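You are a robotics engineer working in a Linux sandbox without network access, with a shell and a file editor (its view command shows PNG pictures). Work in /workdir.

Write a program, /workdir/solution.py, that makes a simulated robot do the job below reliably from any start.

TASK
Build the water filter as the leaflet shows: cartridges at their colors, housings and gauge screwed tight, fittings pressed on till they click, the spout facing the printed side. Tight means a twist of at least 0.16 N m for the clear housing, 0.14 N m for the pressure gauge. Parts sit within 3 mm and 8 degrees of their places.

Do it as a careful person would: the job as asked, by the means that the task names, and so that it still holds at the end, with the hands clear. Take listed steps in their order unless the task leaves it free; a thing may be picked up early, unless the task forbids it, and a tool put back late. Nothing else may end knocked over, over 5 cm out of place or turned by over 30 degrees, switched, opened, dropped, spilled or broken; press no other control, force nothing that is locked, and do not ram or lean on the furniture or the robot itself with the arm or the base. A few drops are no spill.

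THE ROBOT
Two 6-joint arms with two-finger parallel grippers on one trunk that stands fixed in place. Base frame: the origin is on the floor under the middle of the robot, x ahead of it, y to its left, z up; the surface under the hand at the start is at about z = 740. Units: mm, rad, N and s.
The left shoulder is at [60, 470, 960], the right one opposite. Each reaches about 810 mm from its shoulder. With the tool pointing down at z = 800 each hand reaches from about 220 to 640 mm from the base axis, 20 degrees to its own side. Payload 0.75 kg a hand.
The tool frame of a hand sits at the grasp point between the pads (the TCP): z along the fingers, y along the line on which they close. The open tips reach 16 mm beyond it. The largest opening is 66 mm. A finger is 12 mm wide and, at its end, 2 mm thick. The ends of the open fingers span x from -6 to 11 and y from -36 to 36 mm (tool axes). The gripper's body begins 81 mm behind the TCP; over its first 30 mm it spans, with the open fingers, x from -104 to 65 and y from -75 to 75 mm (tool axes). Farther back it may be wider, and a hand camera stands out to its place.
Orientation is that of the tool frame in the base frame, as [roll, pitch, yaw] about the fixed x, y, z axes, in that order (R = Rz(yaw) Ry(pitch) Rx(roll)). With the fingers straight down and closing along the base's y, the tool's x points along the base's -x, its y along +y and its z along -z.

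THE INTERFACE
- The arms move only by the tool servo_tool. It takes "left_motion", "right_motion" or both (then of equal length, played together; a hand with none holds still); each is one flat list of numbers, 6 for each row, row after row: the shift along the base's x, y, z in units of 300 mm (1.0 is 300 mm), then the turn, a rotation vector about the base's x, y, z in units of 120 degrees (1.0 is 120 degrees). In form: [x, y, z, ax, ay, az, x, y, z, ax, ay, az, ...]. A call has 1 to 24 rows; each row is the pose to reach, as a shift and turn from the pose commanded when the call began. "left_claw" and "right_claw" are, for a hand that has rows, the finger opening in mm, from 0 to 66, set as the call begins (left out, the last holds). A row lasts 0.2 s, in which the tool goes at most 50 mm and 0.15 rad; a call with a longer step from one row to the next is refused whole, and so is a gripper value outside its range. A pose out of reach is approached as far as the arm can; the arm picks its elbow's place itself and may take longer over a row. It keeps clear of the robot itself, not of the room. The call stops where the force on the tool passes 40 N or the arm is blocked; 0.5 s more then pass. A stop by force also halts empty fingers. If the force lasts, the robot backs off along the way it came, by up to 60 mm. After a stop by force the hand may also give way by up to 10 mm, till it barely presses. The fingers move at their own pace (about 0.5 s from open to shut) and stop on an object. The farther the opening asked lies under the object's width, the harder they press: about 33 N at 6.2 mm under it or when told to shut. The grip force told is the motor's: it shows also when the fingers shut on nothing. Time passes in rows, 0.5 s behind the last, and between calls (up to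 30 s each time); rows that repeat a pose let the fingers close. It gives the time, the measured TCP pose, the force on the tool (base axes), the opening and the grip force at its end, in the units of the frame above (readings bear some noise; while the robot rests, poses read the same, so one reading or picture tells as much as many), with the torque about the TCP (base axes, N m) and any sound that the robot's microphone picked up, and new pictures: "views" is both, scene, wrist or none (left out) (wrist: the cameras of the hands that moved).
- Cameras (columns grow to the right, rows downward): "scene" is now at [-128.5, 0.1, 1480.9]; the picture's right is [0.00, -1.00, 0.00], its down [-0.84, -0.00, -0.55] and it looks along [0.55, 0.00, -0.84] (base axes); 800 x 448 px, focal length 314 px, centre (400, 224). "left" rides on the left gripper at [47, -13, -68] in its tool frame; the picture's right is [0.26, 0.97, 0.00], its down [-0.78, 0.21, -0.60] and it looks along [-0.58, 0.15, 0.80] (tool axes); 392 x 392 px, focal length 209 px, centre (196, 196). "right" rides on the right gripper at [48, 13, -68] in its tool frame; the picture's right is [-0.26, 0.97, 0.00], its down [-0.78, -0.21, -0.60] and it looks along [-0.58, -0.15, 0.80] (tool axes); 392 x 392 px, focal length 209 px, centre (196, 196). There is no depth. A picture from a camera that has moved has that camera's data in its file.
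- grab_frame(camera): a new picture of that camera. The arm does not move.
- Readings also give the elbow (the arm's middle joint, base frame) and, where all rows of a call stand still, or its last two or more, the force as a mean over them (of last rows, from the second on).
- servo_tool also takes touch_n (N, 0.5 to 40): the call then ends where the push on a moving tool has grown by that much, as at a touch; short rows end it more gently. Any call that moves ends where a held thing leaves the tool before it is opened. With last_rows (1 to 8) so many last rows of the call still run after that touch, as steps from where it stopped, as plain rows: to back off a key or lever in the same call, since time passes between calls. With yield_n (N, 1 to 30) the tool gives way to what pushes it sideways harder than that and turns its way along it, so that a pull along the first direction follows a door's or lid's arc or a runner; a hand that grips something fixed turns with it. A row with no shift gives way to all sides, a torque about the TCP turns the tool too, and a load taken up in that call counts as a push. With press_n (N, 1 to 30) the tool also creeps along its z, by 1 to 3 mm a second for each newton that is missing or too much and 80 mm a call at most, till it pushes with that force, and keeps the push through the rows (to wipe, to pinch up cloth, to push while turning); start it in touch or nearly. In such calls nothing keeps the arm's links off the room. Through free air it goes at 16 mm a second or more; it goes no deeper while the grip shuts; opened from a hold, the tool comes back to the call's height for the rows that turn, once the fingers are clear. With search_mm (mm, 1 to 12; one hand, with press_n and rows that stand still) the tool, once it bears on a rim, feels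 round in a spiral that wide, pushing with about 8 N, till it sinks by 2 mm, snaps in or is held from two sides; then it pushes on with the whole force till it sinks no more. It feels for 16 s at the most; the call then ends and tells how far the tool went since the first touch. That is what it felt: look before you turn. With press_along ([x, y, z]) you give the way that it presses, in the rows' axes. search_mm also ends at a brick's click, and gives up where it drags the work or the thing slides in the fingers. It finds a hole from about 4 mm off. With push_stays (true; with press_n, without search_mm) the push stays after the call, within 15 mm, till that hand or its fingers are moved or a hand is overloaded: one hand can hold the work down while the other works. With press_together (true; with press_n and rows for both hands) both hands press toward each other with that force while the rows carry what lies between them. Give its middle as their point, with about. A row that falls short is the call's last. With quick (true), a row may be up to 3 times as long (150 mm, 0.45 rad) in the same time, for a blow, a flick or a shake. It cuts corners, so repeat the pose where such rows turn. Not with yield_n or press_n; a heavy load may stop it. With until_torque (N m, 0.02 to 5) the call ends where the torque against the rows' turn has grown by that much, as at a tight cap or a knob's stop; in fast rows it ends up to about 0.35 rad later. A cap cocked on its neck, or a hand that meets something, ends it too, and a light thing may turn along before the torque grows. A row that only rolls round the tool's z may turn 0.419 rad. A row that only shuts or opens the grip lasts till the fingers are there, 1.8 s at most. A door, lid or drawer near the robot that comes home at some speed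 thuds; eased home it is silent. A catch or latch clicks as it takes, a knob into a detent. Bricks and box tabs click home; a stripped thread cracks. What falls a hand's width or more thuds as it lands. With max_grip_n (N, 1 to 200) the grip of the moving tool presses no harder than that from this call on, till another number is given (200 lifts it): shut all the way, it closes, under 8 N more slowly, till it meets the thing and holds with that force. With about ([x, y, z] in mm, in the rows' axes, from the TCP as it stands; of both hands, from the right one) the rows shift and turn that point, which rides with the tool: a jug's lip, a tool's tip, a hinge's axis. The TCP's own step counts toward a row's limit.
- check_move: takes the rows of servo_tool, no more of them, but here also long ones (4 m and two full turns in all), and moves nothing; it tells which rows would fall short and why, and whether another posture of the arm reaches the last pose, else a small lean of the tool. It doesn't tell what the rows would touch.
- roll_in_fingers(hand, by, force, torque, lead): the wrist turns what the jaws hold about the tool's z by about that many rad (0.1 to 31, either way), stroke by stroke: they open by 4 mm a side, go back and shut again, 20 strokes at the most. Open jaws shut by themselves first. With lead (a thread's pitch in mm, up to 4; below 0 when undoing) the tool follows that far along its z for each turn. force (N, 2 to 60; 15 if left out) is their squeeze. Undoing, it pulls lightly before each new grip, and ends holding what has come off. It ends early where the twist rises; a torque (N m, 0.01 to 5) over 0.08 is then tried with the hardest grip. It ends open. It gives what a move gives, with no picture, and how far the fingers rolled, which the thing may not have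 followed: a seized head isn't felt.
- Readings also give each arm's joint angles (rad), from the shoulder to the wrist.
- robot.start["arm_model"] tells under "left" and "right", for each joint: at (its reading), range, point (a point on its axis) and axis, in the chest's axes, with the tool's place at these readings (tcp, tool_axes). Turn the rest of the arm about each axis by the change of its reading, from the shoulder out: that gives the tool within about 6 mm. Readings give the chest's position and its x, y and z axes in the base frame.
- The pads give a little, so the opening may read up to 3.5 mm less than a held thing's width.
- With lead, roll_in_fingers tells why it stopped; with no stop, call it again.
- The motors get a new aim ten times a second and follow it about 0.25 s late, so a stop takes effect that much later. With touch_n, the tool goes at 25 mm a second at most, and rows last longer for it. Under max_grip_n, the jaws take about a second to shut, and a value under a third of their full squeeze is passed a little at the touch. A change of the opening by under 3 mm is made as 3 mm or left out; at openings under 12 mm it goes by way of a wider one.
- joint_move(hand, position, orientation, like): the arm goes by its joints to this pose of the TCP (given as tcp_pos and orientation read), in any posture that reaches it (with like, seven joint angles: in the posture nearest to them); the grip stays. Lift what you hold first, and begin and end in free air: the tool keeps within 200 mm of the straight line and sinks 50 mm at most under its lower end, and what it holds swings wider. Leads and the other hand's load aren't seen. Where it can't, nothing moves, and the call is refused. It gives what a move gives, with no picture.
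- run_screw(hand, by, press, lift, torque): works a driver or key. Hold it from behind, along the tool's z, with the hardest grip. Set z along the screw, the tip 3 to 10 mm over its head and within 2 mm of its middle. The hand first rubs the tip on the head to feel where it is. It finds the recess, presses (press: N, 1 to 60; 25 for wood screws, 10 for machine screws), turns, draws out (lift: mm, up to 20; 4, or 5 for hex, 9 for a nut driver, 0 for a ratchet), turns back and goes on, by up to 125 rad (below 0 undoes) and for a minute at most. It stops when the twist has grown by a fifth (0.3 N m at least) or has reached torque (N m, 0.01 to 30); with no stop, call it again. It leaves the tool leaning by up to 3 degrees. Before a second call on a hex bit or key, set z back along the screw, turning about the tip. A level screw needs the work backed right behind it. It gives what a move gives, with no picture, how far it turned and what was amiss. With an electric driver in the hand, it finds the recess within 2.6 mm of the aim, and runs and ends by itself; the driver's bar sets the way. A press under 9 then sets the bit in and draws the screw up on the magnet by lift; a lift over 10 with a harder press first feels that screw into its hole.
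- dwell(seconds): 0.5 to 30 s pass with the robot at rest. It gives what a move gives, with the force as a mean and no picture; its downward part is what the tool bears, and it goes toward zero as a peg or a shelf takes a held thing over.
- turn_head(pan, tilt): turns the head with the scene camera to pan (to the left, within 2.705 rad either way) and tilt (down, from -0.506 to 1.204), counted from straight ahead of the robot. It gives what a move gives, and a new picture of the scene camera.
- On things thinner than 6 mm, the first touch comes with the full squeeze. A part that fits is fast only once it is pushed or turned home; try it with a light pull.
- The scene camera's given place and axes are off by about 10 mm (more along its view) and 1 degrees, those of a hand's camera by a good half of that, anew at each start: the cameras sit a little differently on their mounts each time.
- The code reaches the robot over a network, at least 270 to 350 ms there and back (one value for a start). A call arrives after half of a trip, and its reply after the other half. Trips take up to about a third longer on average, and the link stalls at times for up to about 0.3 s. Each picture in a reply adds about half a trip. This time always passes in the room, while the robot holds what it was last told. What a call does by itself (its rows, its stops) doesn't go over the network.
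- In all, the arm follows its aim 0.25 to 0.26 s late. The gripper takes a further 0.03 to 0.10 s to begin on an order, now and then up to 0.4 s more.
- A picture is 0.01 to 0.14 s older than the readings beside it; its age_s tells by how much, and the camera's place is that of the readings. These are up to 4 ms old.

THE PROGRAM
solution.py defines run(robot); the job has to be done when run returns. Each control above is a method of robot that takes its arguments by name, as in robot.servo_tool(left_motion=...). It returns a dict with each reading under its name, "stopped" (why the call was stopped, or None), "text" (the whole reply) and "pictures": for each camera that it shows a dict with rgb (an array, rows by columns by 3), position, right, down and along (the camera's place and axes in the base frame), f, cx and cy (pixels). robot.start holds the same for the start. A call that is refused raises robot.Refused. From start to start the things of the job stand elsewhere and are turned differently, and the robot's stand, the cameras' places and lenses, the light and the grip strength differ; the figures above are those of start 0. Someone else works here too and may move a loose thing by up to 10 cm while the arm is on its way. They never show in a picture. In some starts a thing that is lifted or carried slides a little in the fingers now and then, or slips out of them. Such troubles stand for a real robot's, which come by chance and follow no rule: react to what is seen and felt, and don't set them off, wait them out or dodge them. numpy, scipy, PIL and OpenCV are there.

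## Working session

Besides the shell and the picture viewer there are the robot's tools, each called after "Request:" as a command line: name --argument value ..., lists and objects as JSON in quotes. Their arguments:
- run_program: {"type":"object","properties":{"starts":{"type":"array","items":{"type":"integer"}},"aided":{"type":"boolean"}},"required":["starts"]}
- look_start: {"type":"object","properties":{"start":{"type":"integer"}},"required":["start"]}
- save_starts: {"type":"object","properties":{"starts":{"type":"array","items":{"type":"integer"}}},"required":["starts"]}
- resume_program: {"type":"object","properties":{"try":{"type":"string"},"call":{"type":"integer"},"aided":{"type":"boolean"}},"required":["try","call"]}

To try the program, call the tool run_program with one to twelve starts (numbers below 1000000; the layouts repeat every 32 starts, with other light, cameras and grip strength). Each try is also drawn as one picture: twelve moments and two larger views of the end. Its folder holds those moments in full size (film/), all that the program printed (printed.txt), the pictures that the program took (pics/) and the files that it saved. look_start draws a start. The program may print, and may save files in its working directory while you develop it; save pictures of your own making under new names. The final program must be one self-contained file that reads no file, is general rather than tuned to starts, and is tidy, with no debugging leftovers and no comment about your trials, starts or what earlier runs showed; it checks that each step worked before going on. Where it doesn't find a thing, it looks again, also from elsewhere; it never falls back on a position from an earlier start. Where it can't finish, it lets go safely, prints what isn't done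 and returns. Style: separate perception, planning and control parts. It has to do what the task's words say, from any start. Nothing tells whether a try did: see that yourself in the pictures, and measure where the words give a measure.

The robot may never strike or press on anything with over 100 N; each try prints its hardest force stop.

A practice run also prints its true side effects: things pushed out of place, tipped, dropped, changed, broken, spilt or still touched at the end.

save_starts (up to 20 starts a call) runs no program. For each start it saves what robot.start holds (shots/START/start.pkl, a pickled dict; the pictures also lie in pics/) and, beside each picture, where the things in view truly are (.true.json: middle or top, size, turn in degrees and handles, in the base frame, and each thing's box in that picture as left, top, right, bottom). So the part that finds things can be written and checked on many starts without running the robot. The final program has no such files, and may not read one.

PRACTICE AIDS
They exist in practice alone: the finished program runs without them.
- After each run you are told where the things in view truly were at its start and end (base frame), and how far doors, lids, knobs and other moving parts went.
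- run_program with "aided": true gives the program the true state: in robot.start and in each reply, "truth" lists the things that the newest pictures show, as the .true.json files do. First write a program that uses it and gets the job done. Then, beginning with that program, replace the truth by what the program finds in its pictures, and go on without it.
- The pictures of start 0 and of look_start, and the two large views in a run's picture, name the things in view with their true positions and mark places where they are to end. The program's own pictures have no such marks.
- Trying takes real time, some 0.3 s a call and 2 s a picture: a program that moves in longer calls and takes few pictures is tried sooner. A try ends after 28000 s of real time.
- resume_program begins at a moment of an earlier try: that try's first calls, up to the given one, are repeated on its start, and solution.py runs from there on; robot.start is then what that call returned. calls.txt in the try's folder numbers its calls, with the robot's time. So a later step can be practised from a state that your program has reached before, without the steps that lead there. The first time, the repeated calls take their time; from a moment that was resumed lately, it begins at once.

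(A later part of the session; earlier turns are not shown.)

```bash
cd /workdir && cat src/20*.py src/22*.py
```

```text
# ====================================================================================== perception

# Each material's colour next to that of the table: mean and deviation of (log brightness, red - blue, green excess).
MATERIALS = {
    'wood': ((-0.05, 0.0, 0.0), (0.25, 0.07, 0.025)),
    'white': ((0.70, -0.44, 0.01), (0.22, 0.08, 0.03)),
    'grey': ((0.20, -0.52, 0.0), (0.28, 0.08, 0.03)),
    'black': ((-0.72, -0.34, 0.0), (0.30, 0.12, 0.04)),
    'blue': ((-0.05, -1.35, -0.04), (0.25, 0.25, 0.06)),
    'red': ((-0.35, 0.55, -0.40), (0.35, 0.18, 0.09)),
    'green': ((-0.25, -0.73, 0.48), (0.33, 0.17, 0.11)),
    'orange': ((0.10, 0.78, 0.06), (0.35, 0.16, 0.06)),
    'brass': ((-0.15, 0.50, 0.22), (0.40, 0.25, 0.08)),
    'gleam': ((0.30, -0.32, 0.02), (0.35, 0.12, 0.03)),
    'mirror': ((0.25, -0.30, 0.02), (0.40, 0.13, 0.03)),
    'clear': ((0.20, -0.36, 0.01), (0.20, 0.09, 0.03)),
}
GLARING = ('white', 'gleam', 'mirror')
COLOUR_AXES = np.array([[1 / 3, 1, -0.5], [1 / 3, 0, 1], [1 / 3, -1, -0.5]], np.float32)
EDGE_WEIGHTS = np.array([0.7, 0.8, 0.9], np.float32)
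NEAR_PLANE = 10.0


def colour_of(rgb):
    return np.log(np.asarray(rgb, np.float32) + 12) @ COLOUR_AXES


@dataclass
class Fit:
    """A pose found from an outline, its covariance (own axes), and how much of the outline was really there."""
    pose: np.ndarray
    covariance: np.ndarray
    share: float
    points: int


class View:
    """One picture. `locate` gives its camera's pose; `screens` are (solid, pose) pairs of the robot that may show."""

    def __init__(self, picture, locate, screens):
        self.image = cv2.GaussianBlur(np.asarray(picture['rgb'], np.float32), (0, 0), 0.6)
        self.size = np.array(self.image.shape[1::-1])
        self.focal, self.centre = picture['f'], np.array([picture['cx'], picture['cy']]) - 0.5
        self.locate, self.camera = locate, locate()
        self._screens = [(solid, self.local(T)) for solid, T in screens]
        self.wood = None
        self.cover = np.ones(self.image.shape[:2], np.float32)
        self._likeness = {}

    @property
    def screens(self):
        return [(solid, self.camera @ T) for solid, T in self._screens]

    def local(self, T):
        return inverse(self.camera) @ T

    def project(self, local_points):
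        return local_points[..., :2] / np.maximum(local_points[..., 2:], 1e-6) * self.focal + self.centre

    def pixel(self, points):
        return self.project(carry(inverse(self.camera), points))

    def rays(self, pixels):
        return np.concatenate([(pixels - self.centre) / self.focal, np.ones(pixels.shape[:-1] + (1,))], -1)

    def on_plane(self, pixels, z):
        rays = self.rays(np.asarray(pixels, float)) @ self.camera[:3, :3].T
        return self.camera[:3, 3] + rays * ((z - self.camera[2, 3]) / np.minimum(rays[..., 2:], -1e-3))

    def contains(self, pixels, border=0):
        return ((pixels >= border) & (pixels <= self.size - 1 - border)).all(-1)

    def contour(self, solid, local_pose):
        """The corners of a solid's silhouette in order: in the camera's frame and in pixels."""
        points = carry(local_pose, solid.vertices)
        front = points[:, 2] >= NEAR_PLANE
        if not front.any():
            return None
        if not front.all():
            a, b = points[front][:, None], points[~front][None]
            cuts = a + (b - a) * (a[..., 2:] - NEAR_PLANE) / (a[..., 2:] - b[..., 2:])
            points = np.vstack([points[front], cuts.reshape(-1, 3)])
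        pixels = self.project(points)
        order = cv2.convexHull(pixels.astype(np.float32), returnPoints=False)[:, 0]
        return points[order], pixels[order]

    # ---- regions: which pixels look like a material, and where a shape matches them

    def paint(self, canvas, solid, local_pose, value, shrink=1, corner=(0, 0)):
        contour = self.contour(solid, local_pose)
        if contour is not None:
            pixels = (contour[1] + 0.5) / shrink - 0.5 - corner
            cv2.fillConvexPoly(canvas, (pixels.clip(-3e4, 3e4) * 16).round().astype(np.int32), value, shift=4)

    def mask(self, pieces, margin=0):
        canvas = np.zeros(self.cover.shape, np.uint8)
        for solid, T in pieces:
            self.paint(canvas, solid, self.local(T), 1)
        return cv2.dilate(canvas, np.ones((2 * margin + 1,) * 2, np.uint8)) > 0

    def ignore(self, mask):
        self.restore(self.cover * ~mask)

    def restore(self, cover):
        self.cover = cover
        self._likeness = {key: value for key, value in self._likeness.items() if key[1] is None}

    @cached_property
    def colours(self):
        return colour_of(self.image)

    def density(self, material):
        mean, deviation = np.array(MATERIALS[material], np.float32)
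        off = (self.colours - self.wood - mean) / deviation
        if material in GLARING:
            off[..., 0] = np.minimum(off[..., 0], 0.5)
        return (1 + (off ** 2).sum(-1) / 12) ** -7.5

    def likeness(self, material, shrink=None):
        """How surely each pixel shows the material; when shrunk, ignored pixels count as nothing."""
        key = material, shrink
        if key not in self._likeness:
            if key == ('any', None):
                self._likeness[key] = np.ones_like(self.cover)
            elif shrink is None:
                own = self.density(material)
                self._likeness[key] = own / (own + (material != 'wood') * self.density('wood') + 0.02)
            else:
                self._likeness[key] = cv2.resize(self.likeness(material) * self.cover, None, fx=1 / shrink,
                                                 fy=1 / shrink, interpolation=cv2.INTER_AREA)
        return self._likeness[key]

    def match(self, solids, T, reach):
        """Slides the shape by up to `reach` pixels; gives the best score (1 is perfect) and the pixel shift."""
        local = self.local(T)
        corners = carry(local, np.vstack([solid.vertices for solid in solids]))
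        pixels = self.project(corners).clip(-60, self.size + 60)
        extent = np.ptp(pixels, axis=0)
        if corners[:, 2].min() < NEAR_PLANE or extent.min() < 1:
            return -1.0, np.zeros(2)
        shrink = 2 ** int(np.clip(np.log2(np.sqrt(extent.prod()) / 28), 0, 3))
        corner = np.floor(pixels.min(0) / shrink).astype(int) - 4
        width, height = (extent / shrink).astype(int) + 10
        materials = sorted({solid.material for solid in solids})
        labels = np.zeros((2 * height, 2 * width), np.uint8)
        centres = carry(T, np.array([solid.vertices.mean(0) for solid in solids]))
        for k in np.lexsort((-length(centres - self.camera[:3, 3]), np.round(centres[:, 2] / 3))):
            self.paint(labels, solids[k], local, materials.index(solids[k].material) + 1, shrink / 2, 2 * corner)
        steps = int(reach / shrink) + 1
        window = (int(width + 2 * steps), int(height + 2 * steps))
        shift = np.array([[1, 0, steps - corner[0]], [0, 1, steps - corner[1]]], float)

        def correlate(image, template):
            small = cv2.resize(4 * template.astype(np.float32), (width, height), interpolation=cv2.INTER_AREA)
            return cv2.matchTemplate(cv2.warpAffine(image, shift, window, flags=cv2.INTER_NEAREST), small, cv2.TM_CCORR)

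        scores, whole = 0.0, np.zeros(labels.shape)
        for k, material in enumerate(materials, 1):
            inside = (labels == k).astype(np.uint8)
            if material != 'mask' and inside.any():
                around = cv2.dilate(inside, np.ones((11, 11), np.uint8)) * (labels == 0)
                weight = np.sqrt(inside.sum())
                scores += correlate(self.likeness(material, shrink),
                                    inside / weight - around * weight / max(around.sum(), 5 * weight))
                whole += inside / weight
        if not whole.any():
            return -1.0, np.zeros(2)
        scores /= 0.2 * whole.sum() + 0.8 * np.maximum(correlate(self.likeness('any', shrink), whole), 0.4 * whole.sum())
        _, best, _, place = cv2.minMaxLoc(scores)
        return best, (np.array(place) - steps) * shrink

    def slide(self, kind, rest, spot, reach):
        """Best match of a thing resting near `spot`: its score and its spot."""
        score, shift = self.match(kind.look(rest), spot @ kind.rests[rest], reach)
        middle = carry(spot @ kind.rests[rest], (0, 0, kind.height / 2))
        handicap = 0.08 * (kind.stands and rest > 0)
        return score - handicap, pose(*(self.on_plane(self.pixel(middle) + shift, middle[2]) - middle)) @ spot

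    def search(self, kind, centre, radius, yaws=None, allowed=lambda point: True):
        """The best places for a thing on the table within `radius` of `centre`: (score, rest, spot)."""
        gap = 0.17 * length(self.camera[:3, 3] - (*centre, TABLE_Z))
        steps = np.arange(-round(radius / gap), round(radius / gap) + 1) * gap
        points = np.array([(centre[0] + dx, centre[1] + dy, TABLE_Z) for dx, dy in product(steps, steps)
                           if np.hypot(dx, dy) <= radius + gap / 2])
        evidence = cv2.dilate(sum(cv2.blur(self.likeness(material, 1), (3, 3)) for material in
                                  {solid.material for solid in kind.solids} - {'mask'}), np.ones((65, 65), np.uint8))
        found = []
        for point, pixel in zip(points, self.pixel(points)):
            if self.contains(pixel, -25) and evidence[tuple(pixel.clip(0, self.size - 1).astype(int)[::-1])] > 0.4:
                reach = self.focal * min(radius, 0.6 * gap) / length(self.camera[:3, 3] - point)
                for rest in range(len(kind.rests)):
                    for yaw in kind.yaws(kind.rests[rest]) if yaws is None else yaws:
                        found.append((*self.slide(kind, rest, on_table(*point[:2], yaw), reach), rest))
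        found.sort(key=lambda item: -item[0])
        best = []
        for _, spot, rest in found:
            crowd = sum(length(spot[:2, 3] - other[:2, 3]) < 20 for _, _, other in best)
            if crowd < 4 and len(best) < 24 and length(spot[:2, 3] - centre) < radius + 15 and allowed(spot[:3, 3]):
                score, spot = self.slide(kind, rest, spot, 3)
                best.append((score, rest, spot))
        return sorted(best, key=lambda item: -item[0])

    # ---- edges: the exact pose of a shape from its outline

    def first_hits(self, pieces, pixels):
        """For each pixel the index of the nearest of the pieces (solid, local pose), or -1."""
        rays = self.rays(pixels)
        depth, index = np.full(len(rays), np.inf), np.full(len(rays), -1)
        for k, (solid, T) in enumerate(pieces):
            points = carry(T, solid.vertices)
            flat = points[:, :2] / np.maximum(points[:, 2:], 1e-3)
            near = np.flatnonzero(((rays[:, :2] >= flat.min(0)) & (rays[:, :2] <= flat.max(0))).all(1))
            if len(near):
                normals = solid.planes[:, :3] @ T[:3, :3].T
                slope = rays[near] @ normals.T + 1e-12
                crossing = (normals @ T[:3, 3] - solid.planes[:, 3]) / slope
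                entry = np.where(slope < 0, crossing, 0).max(1)
                hit = (entry < np.where(slope > 0, crossing, np.inf).min(1)) & (entry < depth[near])
                depth[near[hit]], index[near[hit]] = entry[hit], k
        return index

    @staticmethod
    def is_opaque(solid, local_pose):
        """A clear tube mirrors when it is seen at a grazing angle."""
        if solid.material != 'clear':
            return True
        sight, axis = carry(local_pose, solid.vertices.mean(0)), local_pose[:3, :3] @ solid.axis
        return abs(sight @ axis) > 0.8 * length(sight)

    def outline(self, solids, T, others):
        """Visible outline points: in the thing's frame, in pixels, their normals and the colour step across them.

        At the edge of a mirror the step is not known beforehand (NaN).
        """
        local = self.local(T)
        pieces = [(solid, local) for solid in solids if self.is_opaque(solid, local)]
        samples = [(np.zeros(0, int), np.zeros((0, 3)), np.zeros((0, 2)), np.zeros((0, 2)))]
        for k, (solid, _) in enumerate(pieces):
            contour = self.contour(solid, local) if solid.sharp else None
            if contour is None:
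                continue
            corners, pixels = contour
            sides = np.roll(pixels, -1, 0) - pixels
            lengths = length(sides) + 1e-9
            ends = np.cumsum(lengths)
            along = np.arange(1.2, ends[-1], 2.5)
            i = np.searchsorted(ends, along)
            share = (1 - (ends[i] - along) / lengths[i])[:, None]
            a, b = corners[i], np.roll(corners, -1, 0)[i]
            points = ((1 - share) * a / a[:, 2:] + share * b / b[:, 2:]) / ((1 - share) / a[:, 2:] + share / b[:, 2:])
            sample = (np.full(len(i), k), points, pixels[i] + share * sides[i], sides[i, ::-1] * (1, -1) / lengths[i, None])
            samples.append([column[self.contains(sample[2], 4)] for column in sample])
        owner, points, pixels, normals = map(np.concatenate, zip(*samples))
        pieces += [(solid, self.local(place)) for solid, place in others if self.is_opaque(solid, self.local(place))]
        hits = self.first_hits(pieces, np.vstack([pixels + normals * step for step in (-2, -0.7, 0.7, 3)])).reshape(4, -1)
        names = np.array([solid.material for solid, _ in pieces] + ['white' if solids[0].material == 'wood' else 'wood'])
        names = np.where(names == 'clear', 'mirror', names)
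        colours = np.array([MATERIALS.get(name, MATERIALS['wood'])[0] for name in names]) * EDGE_WEIGHTS
        step = colours[hits[2]] - colours[hits[1]]
        mirror = (names[hits[1]] == 'mirror') & (names[hits[2]] != 'mirror')
        good = ((hits[1] == owner) & ((length(step) > 0.15) | mirror) & (names[hits[2]] == names[hits[3]])
                & (names[hits] != 'mask').all(0))
        step[mirror] = np.nan
        return carry(inverse(local), points[good]), pixels[good], normals[good], step[good]

    def edge_offsets(self, pixels, normals, steps, reach):
        """How far along each normal the expected colour step really lies, and how clear it is."""
        offsets = np.arange(-reach - 2, reach + 2.01, 0.5)
        grid = pixels[:, None] + normals[:, None] * offsets[:, None]
        grids = [(grid + side * (normals[:, ::-1] * (-1, 1))[:, None]).astype(np.float32) for side in (-1, 0, 1)]
        rgb = sum(cv2.remap(self.image, g[..., 0], g[..., 1], cv2.INTER_LINEAR, borderMode=cv2.BORDER_REPLICATE)
                  for g in grids) / 3
        colours = colour_of(rgb) * EDGE_WEIGHTS
        change, offsets = colours[:, 4:] - colours[:, :-4], offsets[2:-2]
        size = np.nan_to_num(length(steps), nan=0.45)[:, None]
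        wanted = np.where(np.isnan(steps[:, :1]), length(change), np.einsum('nsc,nc->ns', change, steps / size))
        clarity = (wanted - 0.5 * np.sqrt(np.maximum((change ** 2).sum(2) - wanted ** 2, 0))) / size
        peak = (wanted[:, 1:-1] >= wanted[:, 2:]) & (wanted[:, 1:-1] > wanted[:, :-2])
        merit = peak * clarity[:, 1:-1].clip(0, 0.5) * np.exp(-0.8 * (offsets[1:-1] / reach) ** 2)
        rows, best = np.arange(len(pixels)), merit.argmax(1) + 1
        around = rgb[rows[:, None], best[:, None] + np.arange(-1, 6)]
        rise = np.diff(np.einsum('nsc,nc->ns', around, around[:, -1] - around[:, 0])).clip(0) ** 2 + 1e-6
        return (offsets[best] + rise @ np.arange(-1.25, 1.3, 0.5) / rise.sum(1),
                ((clarity[rows, best] * (merit[rows, best - 1] > 0) - 0.06) / 0.2).clip(0, 1))

    def fit(self, solids, expected, covariance, others=(), start=None, reaches=(8, 5, 3, 2.5), tries=1, enough=0.88):
        """Fits the outline of the solids, given the expected pose and its covariance in the thing's own axes.

        While too little of the outline is met, it starts anew from a jittered pose.
        """
        best, dice = None, np.random.default_rng(0)
        start = expected if start is None else start
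        jitter = np.linalg.inv(np.linalg.inv(covariance) + np.linalg.inv(spread(6, 4)))
        for attempt in range(tries):
            offset = dice.multivariate_normal(np.zeros(6), jitter) * (attempt > 0)
            fit = self.converge(solids, expected, covariance, others, start @ twist(offset), reaches)
            if best is None or fit.share > best.share:
                best = fit
            if best.share >= enough:
                break
        return best

    def converge(self, solids, expected, covariance, others, T, reaches):
        prior = np.linalg.inv(covariance)
        for reach in reaches:
            points, pixels, normals, steps = self.outline(solids, T, others)
            if len(points) < 6:
                return Fit(expected, covariance, 0.0, 0)
            offsets, clarity = self.edge_offsets(pixels, normals, steps, reach)
            local = self.local(T)
            seen = carry(local, points)
            pull = (self.focal / seen[:, 2:] * np.c_[normals, -(normals * seen[:, :2]).sum(1) / seen[:, 2]]) @ local[:3, :3]
            J, error, move = np.c_[pull, np.cross(points, pull)], between(expected, T), np.zeros(6)
            for scale in np.geomspace(reach, max(reach / 5, 0.6), 6):
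                weights = clarity / (1 + ((offsets - J @ move) / scale) ** 2) ** 2 / max(scale, 1) ** 2
                information = J.T @ (J * weights[:, None]) + prior
                move = np.linalg.solve(information, J.T @ (weights * offsets) - prior @ error)
            T = T @ twist(move)
        good = (np.abs(offsets - J @ move) < 1) & (clarity > 0.2)
        return Fit(T, np.linalg.inv(information), good.mean(), int(good.sum()))


def tool_reading(reading, hand):
    return frame(Rotation.from_euler('xyz', reading[hand + '_orientation']).as_matrix(), reading[hand + '_tcp_pos'])


def joint_reading(reading, hand):
    """Joint angles, taken from the tool pose because that is given more finely than they are."""
    given = np.delete(reading[hand + '_joint angles'], 2) * JOINT_SIGN[hand]
    fine = solve_arm(inverse(SHOULDER[hand]) @ tool_reading(reading, hand))
    return fine if np.abs(fine - given).max() < 0.02 else given


def camera_reading(picture):
    return frame(np.array([picture['right'], picture['down'], picture['along']]).T, picture['position'])


class Calibration:
    """Kalman filter over the errors of arms and cameras, and over the pose of the filter base that reveals them.

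    Per arm: offsets of six joints, of the camera on its mount and of the shoulder.
    """
    ARM = np.r_[np.array([0.7, 0.5, 0.5, 2.5, 2.5, 2.5]) * DEG, 4, 4, 7, np.full(3, 0.7 * DEG),
                7, 5, 1.5, 0.3 * DEG, 0.3 * DEG, 1e-5]
    PRIOR = np.r_[ARM, ARM, 8, 8, 20, np.full(3, 0.9 * DEG), 60, 60, 0.2]
    FIRST = {'left': 0, 'right': 18}
    SCENE, BASE = slice(36, 42), slice(42, 45)

    def __init__(self, start):
        self.mounts = {hand: inverse(tool_reading(start, hand)) @ camera_reading(start['pictures'][hand]) for hand in HANDS}
        self.state = np.zeros(len(self.PRIOR))
        self.forget()

    def forget(self):
        self.covariance = np.diag(self.PRIOR ** 2)

    def loosen_base(self, shift, turn, spot=None):
        """The base may have moved by about that much (mm, degrees), maybe to a known spot."""
        if spot is not None:
            self.state[self.BASE] = *spot[:2, 3], heading(spot)
        self.covariance[self.BASE, self.BASE] += np.diag([shift, shift, turn * DEG]) ** 2

    def _six(self, hand, group):
        return self.state[self.FIRST[hand] + 6 * group:][:6]

    def shoulder(self, hand):
        return SHOULDER[hand] @ twist(self._six(hand, 2))

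    def tool(self, hand, q):
        """Where the tool truly is when the joints read q."""
        return self.shoulder(hand) @ forward(q + self._six(hand, 0))

    def joints(self, hand, T):
        """What the joints read when the tool truly is at T."""
        return solve_arm(inverse(self.shoulder(hand)) @ T) - self._six(hand, 0)

    def mount(self, hand):
        return self.mounts[hand] @ twist(self._six(hand, 1))

    def camera(self, hand, q):
        return self.tool(hand, q) @ self.mount(hand)

    def scene_camera(self, picture):
        return camera_reading(picture) @ twist(self.state[self.SCENE])

    @property
    def base(self):
        return on_table(*self.state[self.BASE])

    def sensitivity(self, predict):
        """How the pose that `predict` gives changes with each number of the state."""
        state, first, columns = self.state, predict(), []
        for step in np.diag(self.PRIOR * 1e-3):
            self.state = state + step
            columns.append(between(first, predict()) / step.sum())
        self.state = state
        return np.array(columns).T

    def observe(self, view, solids, predict, noise, least_share, **options):
        """Fits solids whose pose before the camera `predict` gives, and learns from the fit if it is a good one."""
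        A = self.sensitivity(predict)
        expected, doubt = view.camera @ predict(), A @ self.covariance @ A.T + noise
        fit = view.fit(solids, expected, doubt, **options)
        surprise = between(expected, fit.pose)
        if fit.share < least_share or fit.points < 40 or surprise @ np.linalg.solve(doubt, surprise) > 60:
            return None
        gain = self.covariance @ A.T @ np.linalg.inv(doubt)
        self.state = self.state + gain @ surprise
        self.covariance = self.covariance - gain @ (doubt - fit.covariance) @ gain.T
        view.camera = view.locate()
        return fit
```

```bash
cd /workdir && cat src/24*.py src/30*.py
```

```text
UNCONFIRMED = 25.0
WORK_AREA = (500, 50), 700
SLIPS = [(pivot, sag) for sag in (0, 6) for pivot in (0, 6, -6, 14, -14, 24, -24, 36, -36)]


class World:
    """What is known of the table and the things on it."""

    def __init__(self, start):
        self.calibration = Calibration(start)
        self.table = Thing(TABLE)
        self.leaflet = Thing(LEAFLET)
        self.base = Thing(BASE)
        self.parts = [Thing(kind) for kind in PARTS]
        self.refuted = []
        self.wood = {}

    def loose(self, kind=None):
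        return [thing for thing in self.parts if thing.mount is None and thing.pose is not None and kind in (None, thing.kind)]

    def missing(self, kind=None):
        return [thing for thing in self.parts if thing.pose is None and kind in (None, thing.kind)]

    def pieces(self, without=()):
        things = [self.base, self.leaflet, *self.parts]
        return [piece for thing in things if thing.pose is not None and thing not in without for piece in thing.pieces]

    def lies_on_table(self, points, margin):
        return (np.abs(carry(inverse(self.table.pose), points)[..., :2]) < TABLE.vertices.max(0)[:2] - margin).all(-1)

    def view(self, reading, camera):
        """The picture of a reading, with the camera's true pose and the table's colour in it."""
        picture, screens = reading['pictures'][camera], [(PLATFORM, np.eye(4))]
        if camera in HANDS:
            q = joint_reading(reading, camera)
            screens += [(solid, self.calibration.tool(camera, q)) for solid in finger_solids(reading[camera + '_gripper_width'])]
            view = View(picture, lambda: self.calibration.camera(camera, q), screens)
        else:
            view = View(picture, lambda: self.calibration.scene_camera(picture), screens)
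        view.ignore(view.mask(screens, 2))
        top = self.table.pieces if self.table.pose is not None else [(box((350, 700), (-450, 450), (-1, 0), 'wood'), on_table(0, 0))]
        bare = view.mask(top) & ~view.mask(screens + self.pieces(), 4)
        if bare.sum() > 15000 or camera not in self.wood:
            self.wood[camera] = np.median(view.colours[bare if bare.any() else view.cover > 0], 0)
        view.wood = self.wood[camera]
        return view

    # ---- furniture, base and calibration

    def find_furniture(self, view):
        """Finds the leaflet and the table in an overview."""
        flat = spread((40, 40, 0.1), (0.01, 0.01, 5))
        found = view.search(LEAFLET, (730, 50), 300, yaws=np.arange(-40, 41, 4) * DEG)
        self.leaflet.pose = view.fit(LEAFLET.solids, found[0][2], flat).pose
        _, spot = max((view.slide(TABLE, 0, on_table(610, 0, yaw), 50) for yaw in np.arange(-20, 21, 2) * DEG),
                      key=lambda item: item[0])
        self.table.pose = view.fit(TABLE.solids, spot, flat, self.leaflet.pieces + view.screens,
                                   reaches=(24, 16, 10, 5, 3)).pose

    def move_base(self, shift, turn, spot=None):
        """The base may have moved by about that much (mm, degrees), maybe to a known spot."""
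        self.calibration.loosen_base(shift, turn, spot)
        self.base.pose = self.calibration.base
        for thing in self.parts:
            if thing.mount is not None:
                thing.pose = self.base.pose @ thing.mount

    def observe_base(self, view, least_share, **options):
        fit = self.calibration.observe(view, BASE.solids, lambda: inverse(view.locate()) @ self.calibration.base,
                                       spread(0.3, 0.1), least_share, others=self.pieces([self.base]) + view.screens, **options)
        self.move_base(0, 0)
        return fit is not None

    def search_base(self, view, centre, radius, yaws=None):
        """The spot at which the base, with what is built on it, fits the picture best."""
        mounted = [solid.moved(thing.mount) for thing in self.parts if thing.mount is not None for solid in thing.kind.solids]
        built = Kind(BASE.name, BASE.solids + mounted, round=False)
        spots = [spot @ turn for _, _, spot in view.search(built, centre, radius, yaws=yaws)[:4]
                 for turn in [np.eye(4)] + [rot_z(np.pi)] * (yaws is None)]
        fits = [view.fit(built.solids, spot, spread((10, 10, 3), (1, 1, 4)), view.screens) for spot in spots]
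        best = max(fits, key=lambda fit: fit.share, default=None)
        return None if best is None else on_table(*best.pose[:2, 3], heading(best.pose))

    def find_base(self, view):
        """Measures the base where it is believed to be; failing that, searches the picture for it."""
        if self.base.pose is not None:
            self.move_base(1, 0.4)
            if self.observe_base(view, 0.7, tries=3):
                return True
        before = self.calibration.state.copy(), self.calibration.covariance.copy()
        spot = self.search_base(view, (450, 50) if self.base.pose is None else self.base.pose[:2, 3], 200)
        if spot is None:
            return False
        self.move_base(10, 4, spot)
        if self.observe_base(view, 0.6, tries=3):
            return True
        self.calibration.state, self.calibration.covariance = before
        self.move_base(0, 0)
        return False

    def calibrate(self, overview, readings):
        """Learns the errors of arms and cameras from an overview and each hand's pictures; tells how many were of use."""
        calibration, used = self.calibration, {}
        for rough in (True, False):
            calibration.forget()
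            self.observe_base(self.view(overview, 'scene'), 0.6)
            for hand, series in readings.items():
                view = self.view(series[0], hand)
                view.image = np.mean([self.view(reading, hand).image for reading in series], 0)
                calibration.observe(view, finger_solids(series[0][hand + '_gripper_width']),
                                    lambda: inverse(calibration.mount(hand)), spread(0.1, 0.15), 0.6,
                                    reaches=(20, 14, 10, 6, 4, 2.5), tries=12, enough=0.95)
            for hand, series in readings.items():
                used[hand] = 0
                for reading in series:
                    view = self.view(reading, hand)
                    found = view.search(BASE, self.base.pose[:2, 3], 50,
                                        yaws=heading(self.base.pose) + np.array([-5, 0, 5]) * DEG) if rough else []
                    used[hand] += self.observe_base(view, 0.78, start=found[0][2] if found else None, tries=8,
                                                    reaches=(14, 10, 6, 4, 2.5) if rough else (5, 3, 2))
        return used

    # ---- parts

    def may_lie(self, kind, point):
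        """Whether such a part may be at this point: on the table, within reach, not under the leaflet, not disproved."""
        x, y, _ = carry(inverse(self.leaflet.pose), point)
        return (self.lies_on_table(point, 5) and (x < 15 or abs(y) > 205)
                and min(length(point[:2] - shoulder[:2, 3]) for shoulder in SHOULDER.values()) < 790
                and not any(kind is other and length(point[:2] - xy) < 25 for other, xy in self.refuted))

    def discover(self, view, centre, radius):
        """Looks for the parts whose places are not known, among the pixels that nothing else explains."""
        cover = view.cover.copy()
        view.ignore(view.mask(self.pieces(), 1))
        for least in (0.62, 0.45, 0.33):
            for kind in dict.fromkeys(thing.kind for thing in self.missing()):
                for thing in self.missing(kind):
                    found = view.search(kind, centre, radius, allowed=lambda point: self.may_lie(kind, point))
                    if not found or found[0][0] < least:
                        break
                    _, thing.rest, spot = found[0]
                    thing.pose, thing.doubt = spot @ kind.rests[thing.rest], UNCONFIRMED
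                    view.ignore(view.mask(thing.pieces, 1))
        view.restore(cover)

    def exposure(self, view, thing):
        """The share of the thing that the view should show."""
        points = carry(thing.pose, thing.kind.vertices[::7] * 0.9 + 0.1 * thing.kind.vertices.mean(0))
        pieces = [(solid, view.local(T)) for solid, T in thing.pieces + view.screens + self.pieces([thing])]
        pixels = view.pixel(points)
        return np.mean(view.contains(pixels, 3) & (view.first_hits(pieces, pixels) < len(thing.pieces)))

    def review(self, view):
        """Checks in an overview that the loose parts are still in their places, and looks for those that are not."""
        gone = [thing for thing in self.loose() if thing.rest is not None and self.exposure(view, thing) > 0.8
                and view.slide(thing.kind, thing.rest, thing.spot, 4)[0] < thing.kind.least_score(thing.rest)
                and self.fit_resting(view, thing, thing.rest, thing.spot).share < thing.kind.least_share + 0.2]
        for thing in gone:
            thing.pose = None
        self.discover(view, *WORK_AREA)

    def inspect(self, view, reach=380):
        """Measures the loose parts that a hand's camera sees well and that are not known as exactly yet."""
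        for thing in self.loose():
            distance = length(view.camera[:3, 3] - thing.pose[:3, 3])
            if distance < min(reach, 120 * thing.doubt) and self.exposure(view, thing) > 0.8:
                if not self.refine(view, thing, thing.doubt) and thing.doubt >= UNCONFIRMED:
                    thing.pose = None

    def fit_resting(self, view, thing, rest, spot):
        """The spot of a thing that rests on the table, by its outline."""
        resting = thing.kind.rests[rest]
        turns = len(thing.kind.yaws(resting)) > 1
        return view.fit([solid.moved(resting) for solid in thing.kind.look(rest)], spot,
                        spread((5, 5, 0.3), (0.3, 0.3, 12 if turns else 0.01)), self.pieces([thing]) + view.screens, tries=2)

    def refine(self, view, thing, radius):
        """Finds the thing near where it is believed to be and measures it. Where its colours fail, its outline must be plain."""
        if thing.rest is None:
            return self.measure(view, thing, spread(1.5, 3))
        kind, cover = thing.kind, view.cover.copy()
        view.ignore(view.mask([(solid, T) for solid, T in self.pieces([thing])
                               if length(carry(T, solid.vertices.mean(0))[:2] - thing.spot[:2, 3]) > 10], 1))
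        score, spot = view.slide(kind, thing.rest, thing.spot, 4)
        found = view.search(kind, thing.spot[:2, 3], radius)[:4] if radius >= UNCONFIRMED else [(score, thing.rest, spot)]
        found = [item for item in found if item[0] > max(kind.least_score(item[1]), found[0][0] - 0.12)]
        view.restore(cover)
        fits = [(score, rest, self.fit_resting(view, thing, rest, spot))
                for score, rest, spot in found + [(score, thing.rest, thing.spot)]]
        fits = [(score, rest, fit) for score, rest, fit in fits
                if fit.points >= 12 and fit.share >= kind.least_share + 0.15 * (score < kind.least_score(rest))]
        if not fits:
            return False
        _, thing.rest, fit = max(fits, key=lambda item: item[0] + item[2].share)
        thing.pose = on_table(*fit.pose[:2, 3], heading(fit.pose)) @ kind.rests[thing.rest]
        thing.doubt = length(view.camera[:3, 3] - fit.pose[:3, 3]) / 150
        return True

    def measure(self, view, thing, covariance):
        """Measures a part on the base by its outline; False if it is not about where expected."""
        fit = view.fit(thing.kind.solids, thing.pose, covariance, self.pieces([thing]) + view.screens, tries=4)
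        if fit.share < thing.kind.least_share or fit.points < 12:
            return False
        thing.pose = fit.pose
        if thing.mount is not None:
            thing.mount = inverse(self.base.pose) @ fit.pose
        return True

    def sits(self, view, place):
        """Whether the view shows the part on its seat."""
        thing = place.part
        thing.pose, thing.mount = self.base.pose @ place.seat, place.seat
        if not self.measure(view, thing, spread((0.6, 0.6, 2), (2, 2, 0.01 if thing.kind.round else 5))):
            return False
        error = between(place.seat, thing.mount)
        return (length(error[:2]) < 2.5 and abs(error[2]) < (5 if place.fixing and not place.fixed else 2.5)
                and length(error[3:]) < 6 * DEG)

    def caught(self, view, place):
        """The best fit of a part that hangs too high or askew on its place."""
        thing, fits = place.part, []
        for z in np.arange(place.entry + 2, place.lodge, -8):
            for tilt in ((0, 0), (14, 0), (-14, 0), (0, 14), (0, -14)):
                T = self.base.pose @ place.mount(z) @ twist(np.r_[0, 0, 0, tilt, 0] * DEG)
                fits.append(view.fit(thing.kind.solids, T, spread((2, 2, 4), (7, 7, 0.01 if thing.kind.round else 10)),
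                                     self.pieces([thing]) + view.screens))
        return max(fits, key=lambda fit: fit.share * (fit.points >= 20))

    def measure_held(self, view, thing, pads):
        """The pose of a part in the fingers; that it slid or pivoted is believed only if that fits clearly better."""
        held, others = inverse(pads) @ thing.pose, self.pieces([thing]) + view.screens
        best = view.fit(thing.kind.solids, thing.pose, covariance_at(held, spread((0.8, 0.3, 0.8), (0.5, 0.7, 1))), others)
        to_beat, points = best.share + 0.1, 0.9 * best.points
        for pivot, sag in SLIPS:
            if to_beat > 0.97:
                break
            fit = view.fit(thing.kind.solids, raised(pads, -sag) @ rot_y(pivot * DEG) @ held,
                           covariance_at(held, spread((2, 0.3, 2.5), (0.7, 4, 2))), others, reaches=(12, 8, 5, 3, 2.5))
            if fit.share > to_beat and fit.points > points:
                best, to_beat, points = fit, fit.share + 0.02, 0.9 * fit.points
        return best if best.share >= thing.kind.least_share and best.points >= 12 else None


# ======================================================================================== planning

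HOVER = 40.0
BODY_POINTS = surface_points(HAND_BODY, 20)
APPROACH_POINTS = surface_points(HAND_BODY + [solid.moved(pose(z=-HOVER)) for solid in HAND_BODY], 22)
ROBOT_BULK = [(box((-300, 190), (-700, 700), (765, 838), 'mask'), np.eye(4))] + [
    (drum(105, -130, 60, 'mask'), SHOULDER[hand]) for hand in HANDS]


@cache
def finger_points(opening):
    tips, roots = finger_solids(opening)[:2], finger_solids(opening)[2:]
    return np.vstack([tips[0].vertices[:4], tips[1].vertices[:4], surface_points(tips, 8), surface_points(roots, 16)])


class Relief:
    """Height map of everything that the hands must keep off."""
    CELL, CORNER, SHAPE = 2.0, np.array([-100.0, -950.0]), (650, 950)

    def __init__(self, pieces):
        self.heights = np.zeros(self.SHAPE, np.float32)
        self._grown = {}
        for solid, T in [*pieces, *ROBOT_BULK]:
            cells = self.cells(carry(T, solid.vertices))
            low = cells.min(0)
            inside = np.zeros(cells.max(0) - low + 1, np.uint8)
            cv2.fillConvexPoly(inside, cv2.convexHull((cells - low)[:, ::-1].astype(np.int32)), 1)
            cells = np.argwhere(inside) + low
            planes = solid.planes @ inverse(T)
            roofs = planes[planes[:, 2] > 0.25]
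            tops = (-(roofs[:, 3] + (cells * self.CELL + self.CORNER) @ roofs[:, :2].T) / roofs[:, 2]).min(1)
            np.maximum.at(self.heights, tuple(cells.T), tops)

    def cells(self, points):
        return np.rint((points[..., :2] - self.CORNER) / self.CELL).astype(np.int32).clip(0, np.subtract(self.SHAPE, 1))

    def grown(self, margin):
        if margin not in self._grown:
            disc = cv2.getStructuringElement(cv2.MORPH_ELLIPSE, (2 * int(margin / self.CELL) + 1,) * 2)
            self._grown[margin] = cv2.dilate(self.heights, disc) + min(margin, 25)
        return self._grown[margin]

    def clear(self, points, margin, floor=0.0):
        """Whether all points (last but one axis) keep the margin from things, and `floor` from the table."""
        cells = self.cells(points)
        return (points[..., 2] > np.maximum(self.grown(margin)[cells[..., 0], cells[..., 1]], TABLE_Z + floor)).all(-1)

    def room(self, T, opening):
        """For each tool pose: 0 if the hand would touch on its way in, 1 if it just fits, up to 3 if it has plenty of room."""
        grades = np.zeros(len(T), int)
        for first in range(0, len(T), 500):
            batch = T[first:first + 500].astype(np.float32)
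            fingers, body = carry(batch, finger_points(round(opening))), carry(batch, APPROACH_POINTS)
            fits = self.clear(fingers, 2.5, 1.2) & self.clear(body, 8, 6)
            grades[first:first + 500] = fits * (1 + self.clear(fingers, 8) * 1 + self.clear(body, 22, 14))
        return grades


def posture_cost(q):
    """How poorly the arm works in these postures; infinite beyond its limits and near its singular ones."""
    shoulder, elbow, wrist = q[..., 1], q[..., 2], q[..., 4]
    usable = ((q > JOINT_LOW + 0.1) & (q < JOINT_HIGH - (0.1, 0.025, 0.35, 0.1, 0.1, 0.1))).all(-1) & (elbow > 0.48) & (wrist > 0.33)
    cost = (3 * (0.95 - elbow).clip(0) ** 2 + 2 * (0.7 - wrist).clip(0) ** 2 + (wrist - 1.7).clip(0)
            + 15 * (shoulder - 1.1).clip(0) + 0.2 * q[..., 3] ** 2 + 0.02 * q[..., 5] ** 2)
    return np.where(usable, cost, np.inf)


def lean(T):
    """The angle between the fingers and straight down."""
    return np.arccos((-T[..., 2, 2]).clip(-1, 1))


@dataclass(eq=False)
class Grasp:
    """A way to hold a part: the tool's pose in the part's frame, and whether it serves to put the part in place."""
    tool: np.ndarray
    width: float
    opening: float
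    force: float
    final: bool


def spares_hand(kind, tool):
    """Whether the part stays clear of the hand's body when the tool is at this pose in the part's frame."""
    points = np.c_[carry(inverse(tool), kind.skin), np.ones(len(kind.skin))]
    return all((points @ solid.planes.T).max(1).min() > 5 for solid in HAND_BODY)


def pinches(kind, site, width, tilts, final=(-20, 45), floor=None, force=200.0, spare=8.0):
    """Grasps that close along the y axis of `site` and tilt about it. `floor` is a surface under the fingertips."""
    grasps = []
    for tilt in tilts:
        reach = 5.4 * np.cos(tilt * DEG) + 4.9 * abs(np.sin(tilt * DEG))
        rise = 0 if floor is None else max(0, floor + 1.8 + reach - site[2, 3])
        tool = site @ pose(z=rise) @ rot_y(np.pi - tilt * DEG) @ pose(*-PAD)
        if spares_hand(kind, tool):
            grasps.append(Grasp(tool, width, min(width + 2 * spare, MAX_OPENING), force,
                                final is not None and final[0] <= tilt <= final[1]))
    return grasps


@cache
def grasps_of(kind):
    upright, any_tilt, sides = (-50, -45, -40, -35, *range(-30, 61, 10)), range(-150, 151, 10), (0, np.pi)
    if kind is SEAL:
        return pinches(kind, pose(z=5), 30, upright, floor=0, force=5)
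    if kind is CAP:
        return pinches(kind, pose(z=13), 22, upright, floor=9)
    if kind is HOUSING:
        return (pinches(kind, pose(z=119), 57.6, any_tilt, (-5, 25))
                + [grasp for z in (92, 62, 32, 9) for grasp in pinches(kind, pose(z=z), 56.5, any_tilt, None)])
    if kind is BASE:
        return [grasp for post in POSTS for turn in np.arange(0, 360, 15) * DEG
                for grasp in pinches(kind, pose(*post, 35) @ rot_z(turn), 46, range(0, 51, 10), floor=PLATE_TOP + 1.5)]
    if kind is ELBOW:
        return [grasp for side in sides for grasp in
                pinches(kind, pose(z=20.7) @ rot_z(side), 21.2, upright)
                + pinches(kind, pose(z=14.8) @ rot_z(side + 9 * DEG) @ rot_x(np.pi / 2), 29.7, range(0, 360, 15), None)
                + pinches(kind, pose(z=14.8) @ rot_z(side - 9 * DEG) @ rot_x(np.pi / 2), 29.7, range(0, 360, 15), None)
                + [grasp for roll in (-9 * DEG, 9 * DEG) for grasp in
                   pinches(kind, rot_z(roll) @ pose(8.6, 0, 20.7) @ rot_z(side + np.pi / 2), 38.4, any_tilt, None)]]
    if kind is SPOUT:
        tilts = [sign * tilt for sign in (-1, 1) for tilt in (45, 50, 55, 70, 85, 100, 115)]
        return [grasp for turn in range(0, 360, 15) for grasp in
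                pinches(kind, pose(z=16) @ rot_z(turn * DEG), 34, tilts if turn % 180 in (75, 90, 105) else (45, 50), (40, 55), spare=11)]
    height = {GAUGE: 26, RED_CAP: 12, KNOB: 14}.get(kind, 72)
    grasps = pinches(kind, pose(z=height), 2 * kind.radius, upright if len(kind.rests) == 1 else sorted({*upright, *any_tilt}))
    return grasps + (pinches(kind, pose(z=8), 17, range(120, 241, 10), None) if kind is GAUGE else [])


@cache
def pushes_of(kind):
    """Tool poses (part's frame) to push a fitting down with the fingertips, and the opening to come in with.

    On the spout's hub the fingers close round the tube, so that they can't slide off.
    """
    top, opening, ahead = (HUB_TOP + 4, 24.0, 4.0) if kind is SPOUT else (kind.height, 0.0, 0.0)
    tools = [pose(z=top) @ rot_z(turn * DEG) @ pose(ahead) @ rot_y(np.pi - tilt * DEG) @ pose(*-FINGERTIP) @ pose(4.9 * (tilt > 0))
             for turn in range(0, 360, 15) for tilt in (0, 10, 20, 30, 45, 50, 55)]
    return np.array([tool for tool in tools if spares_hand(kind, tool)]), opening
```

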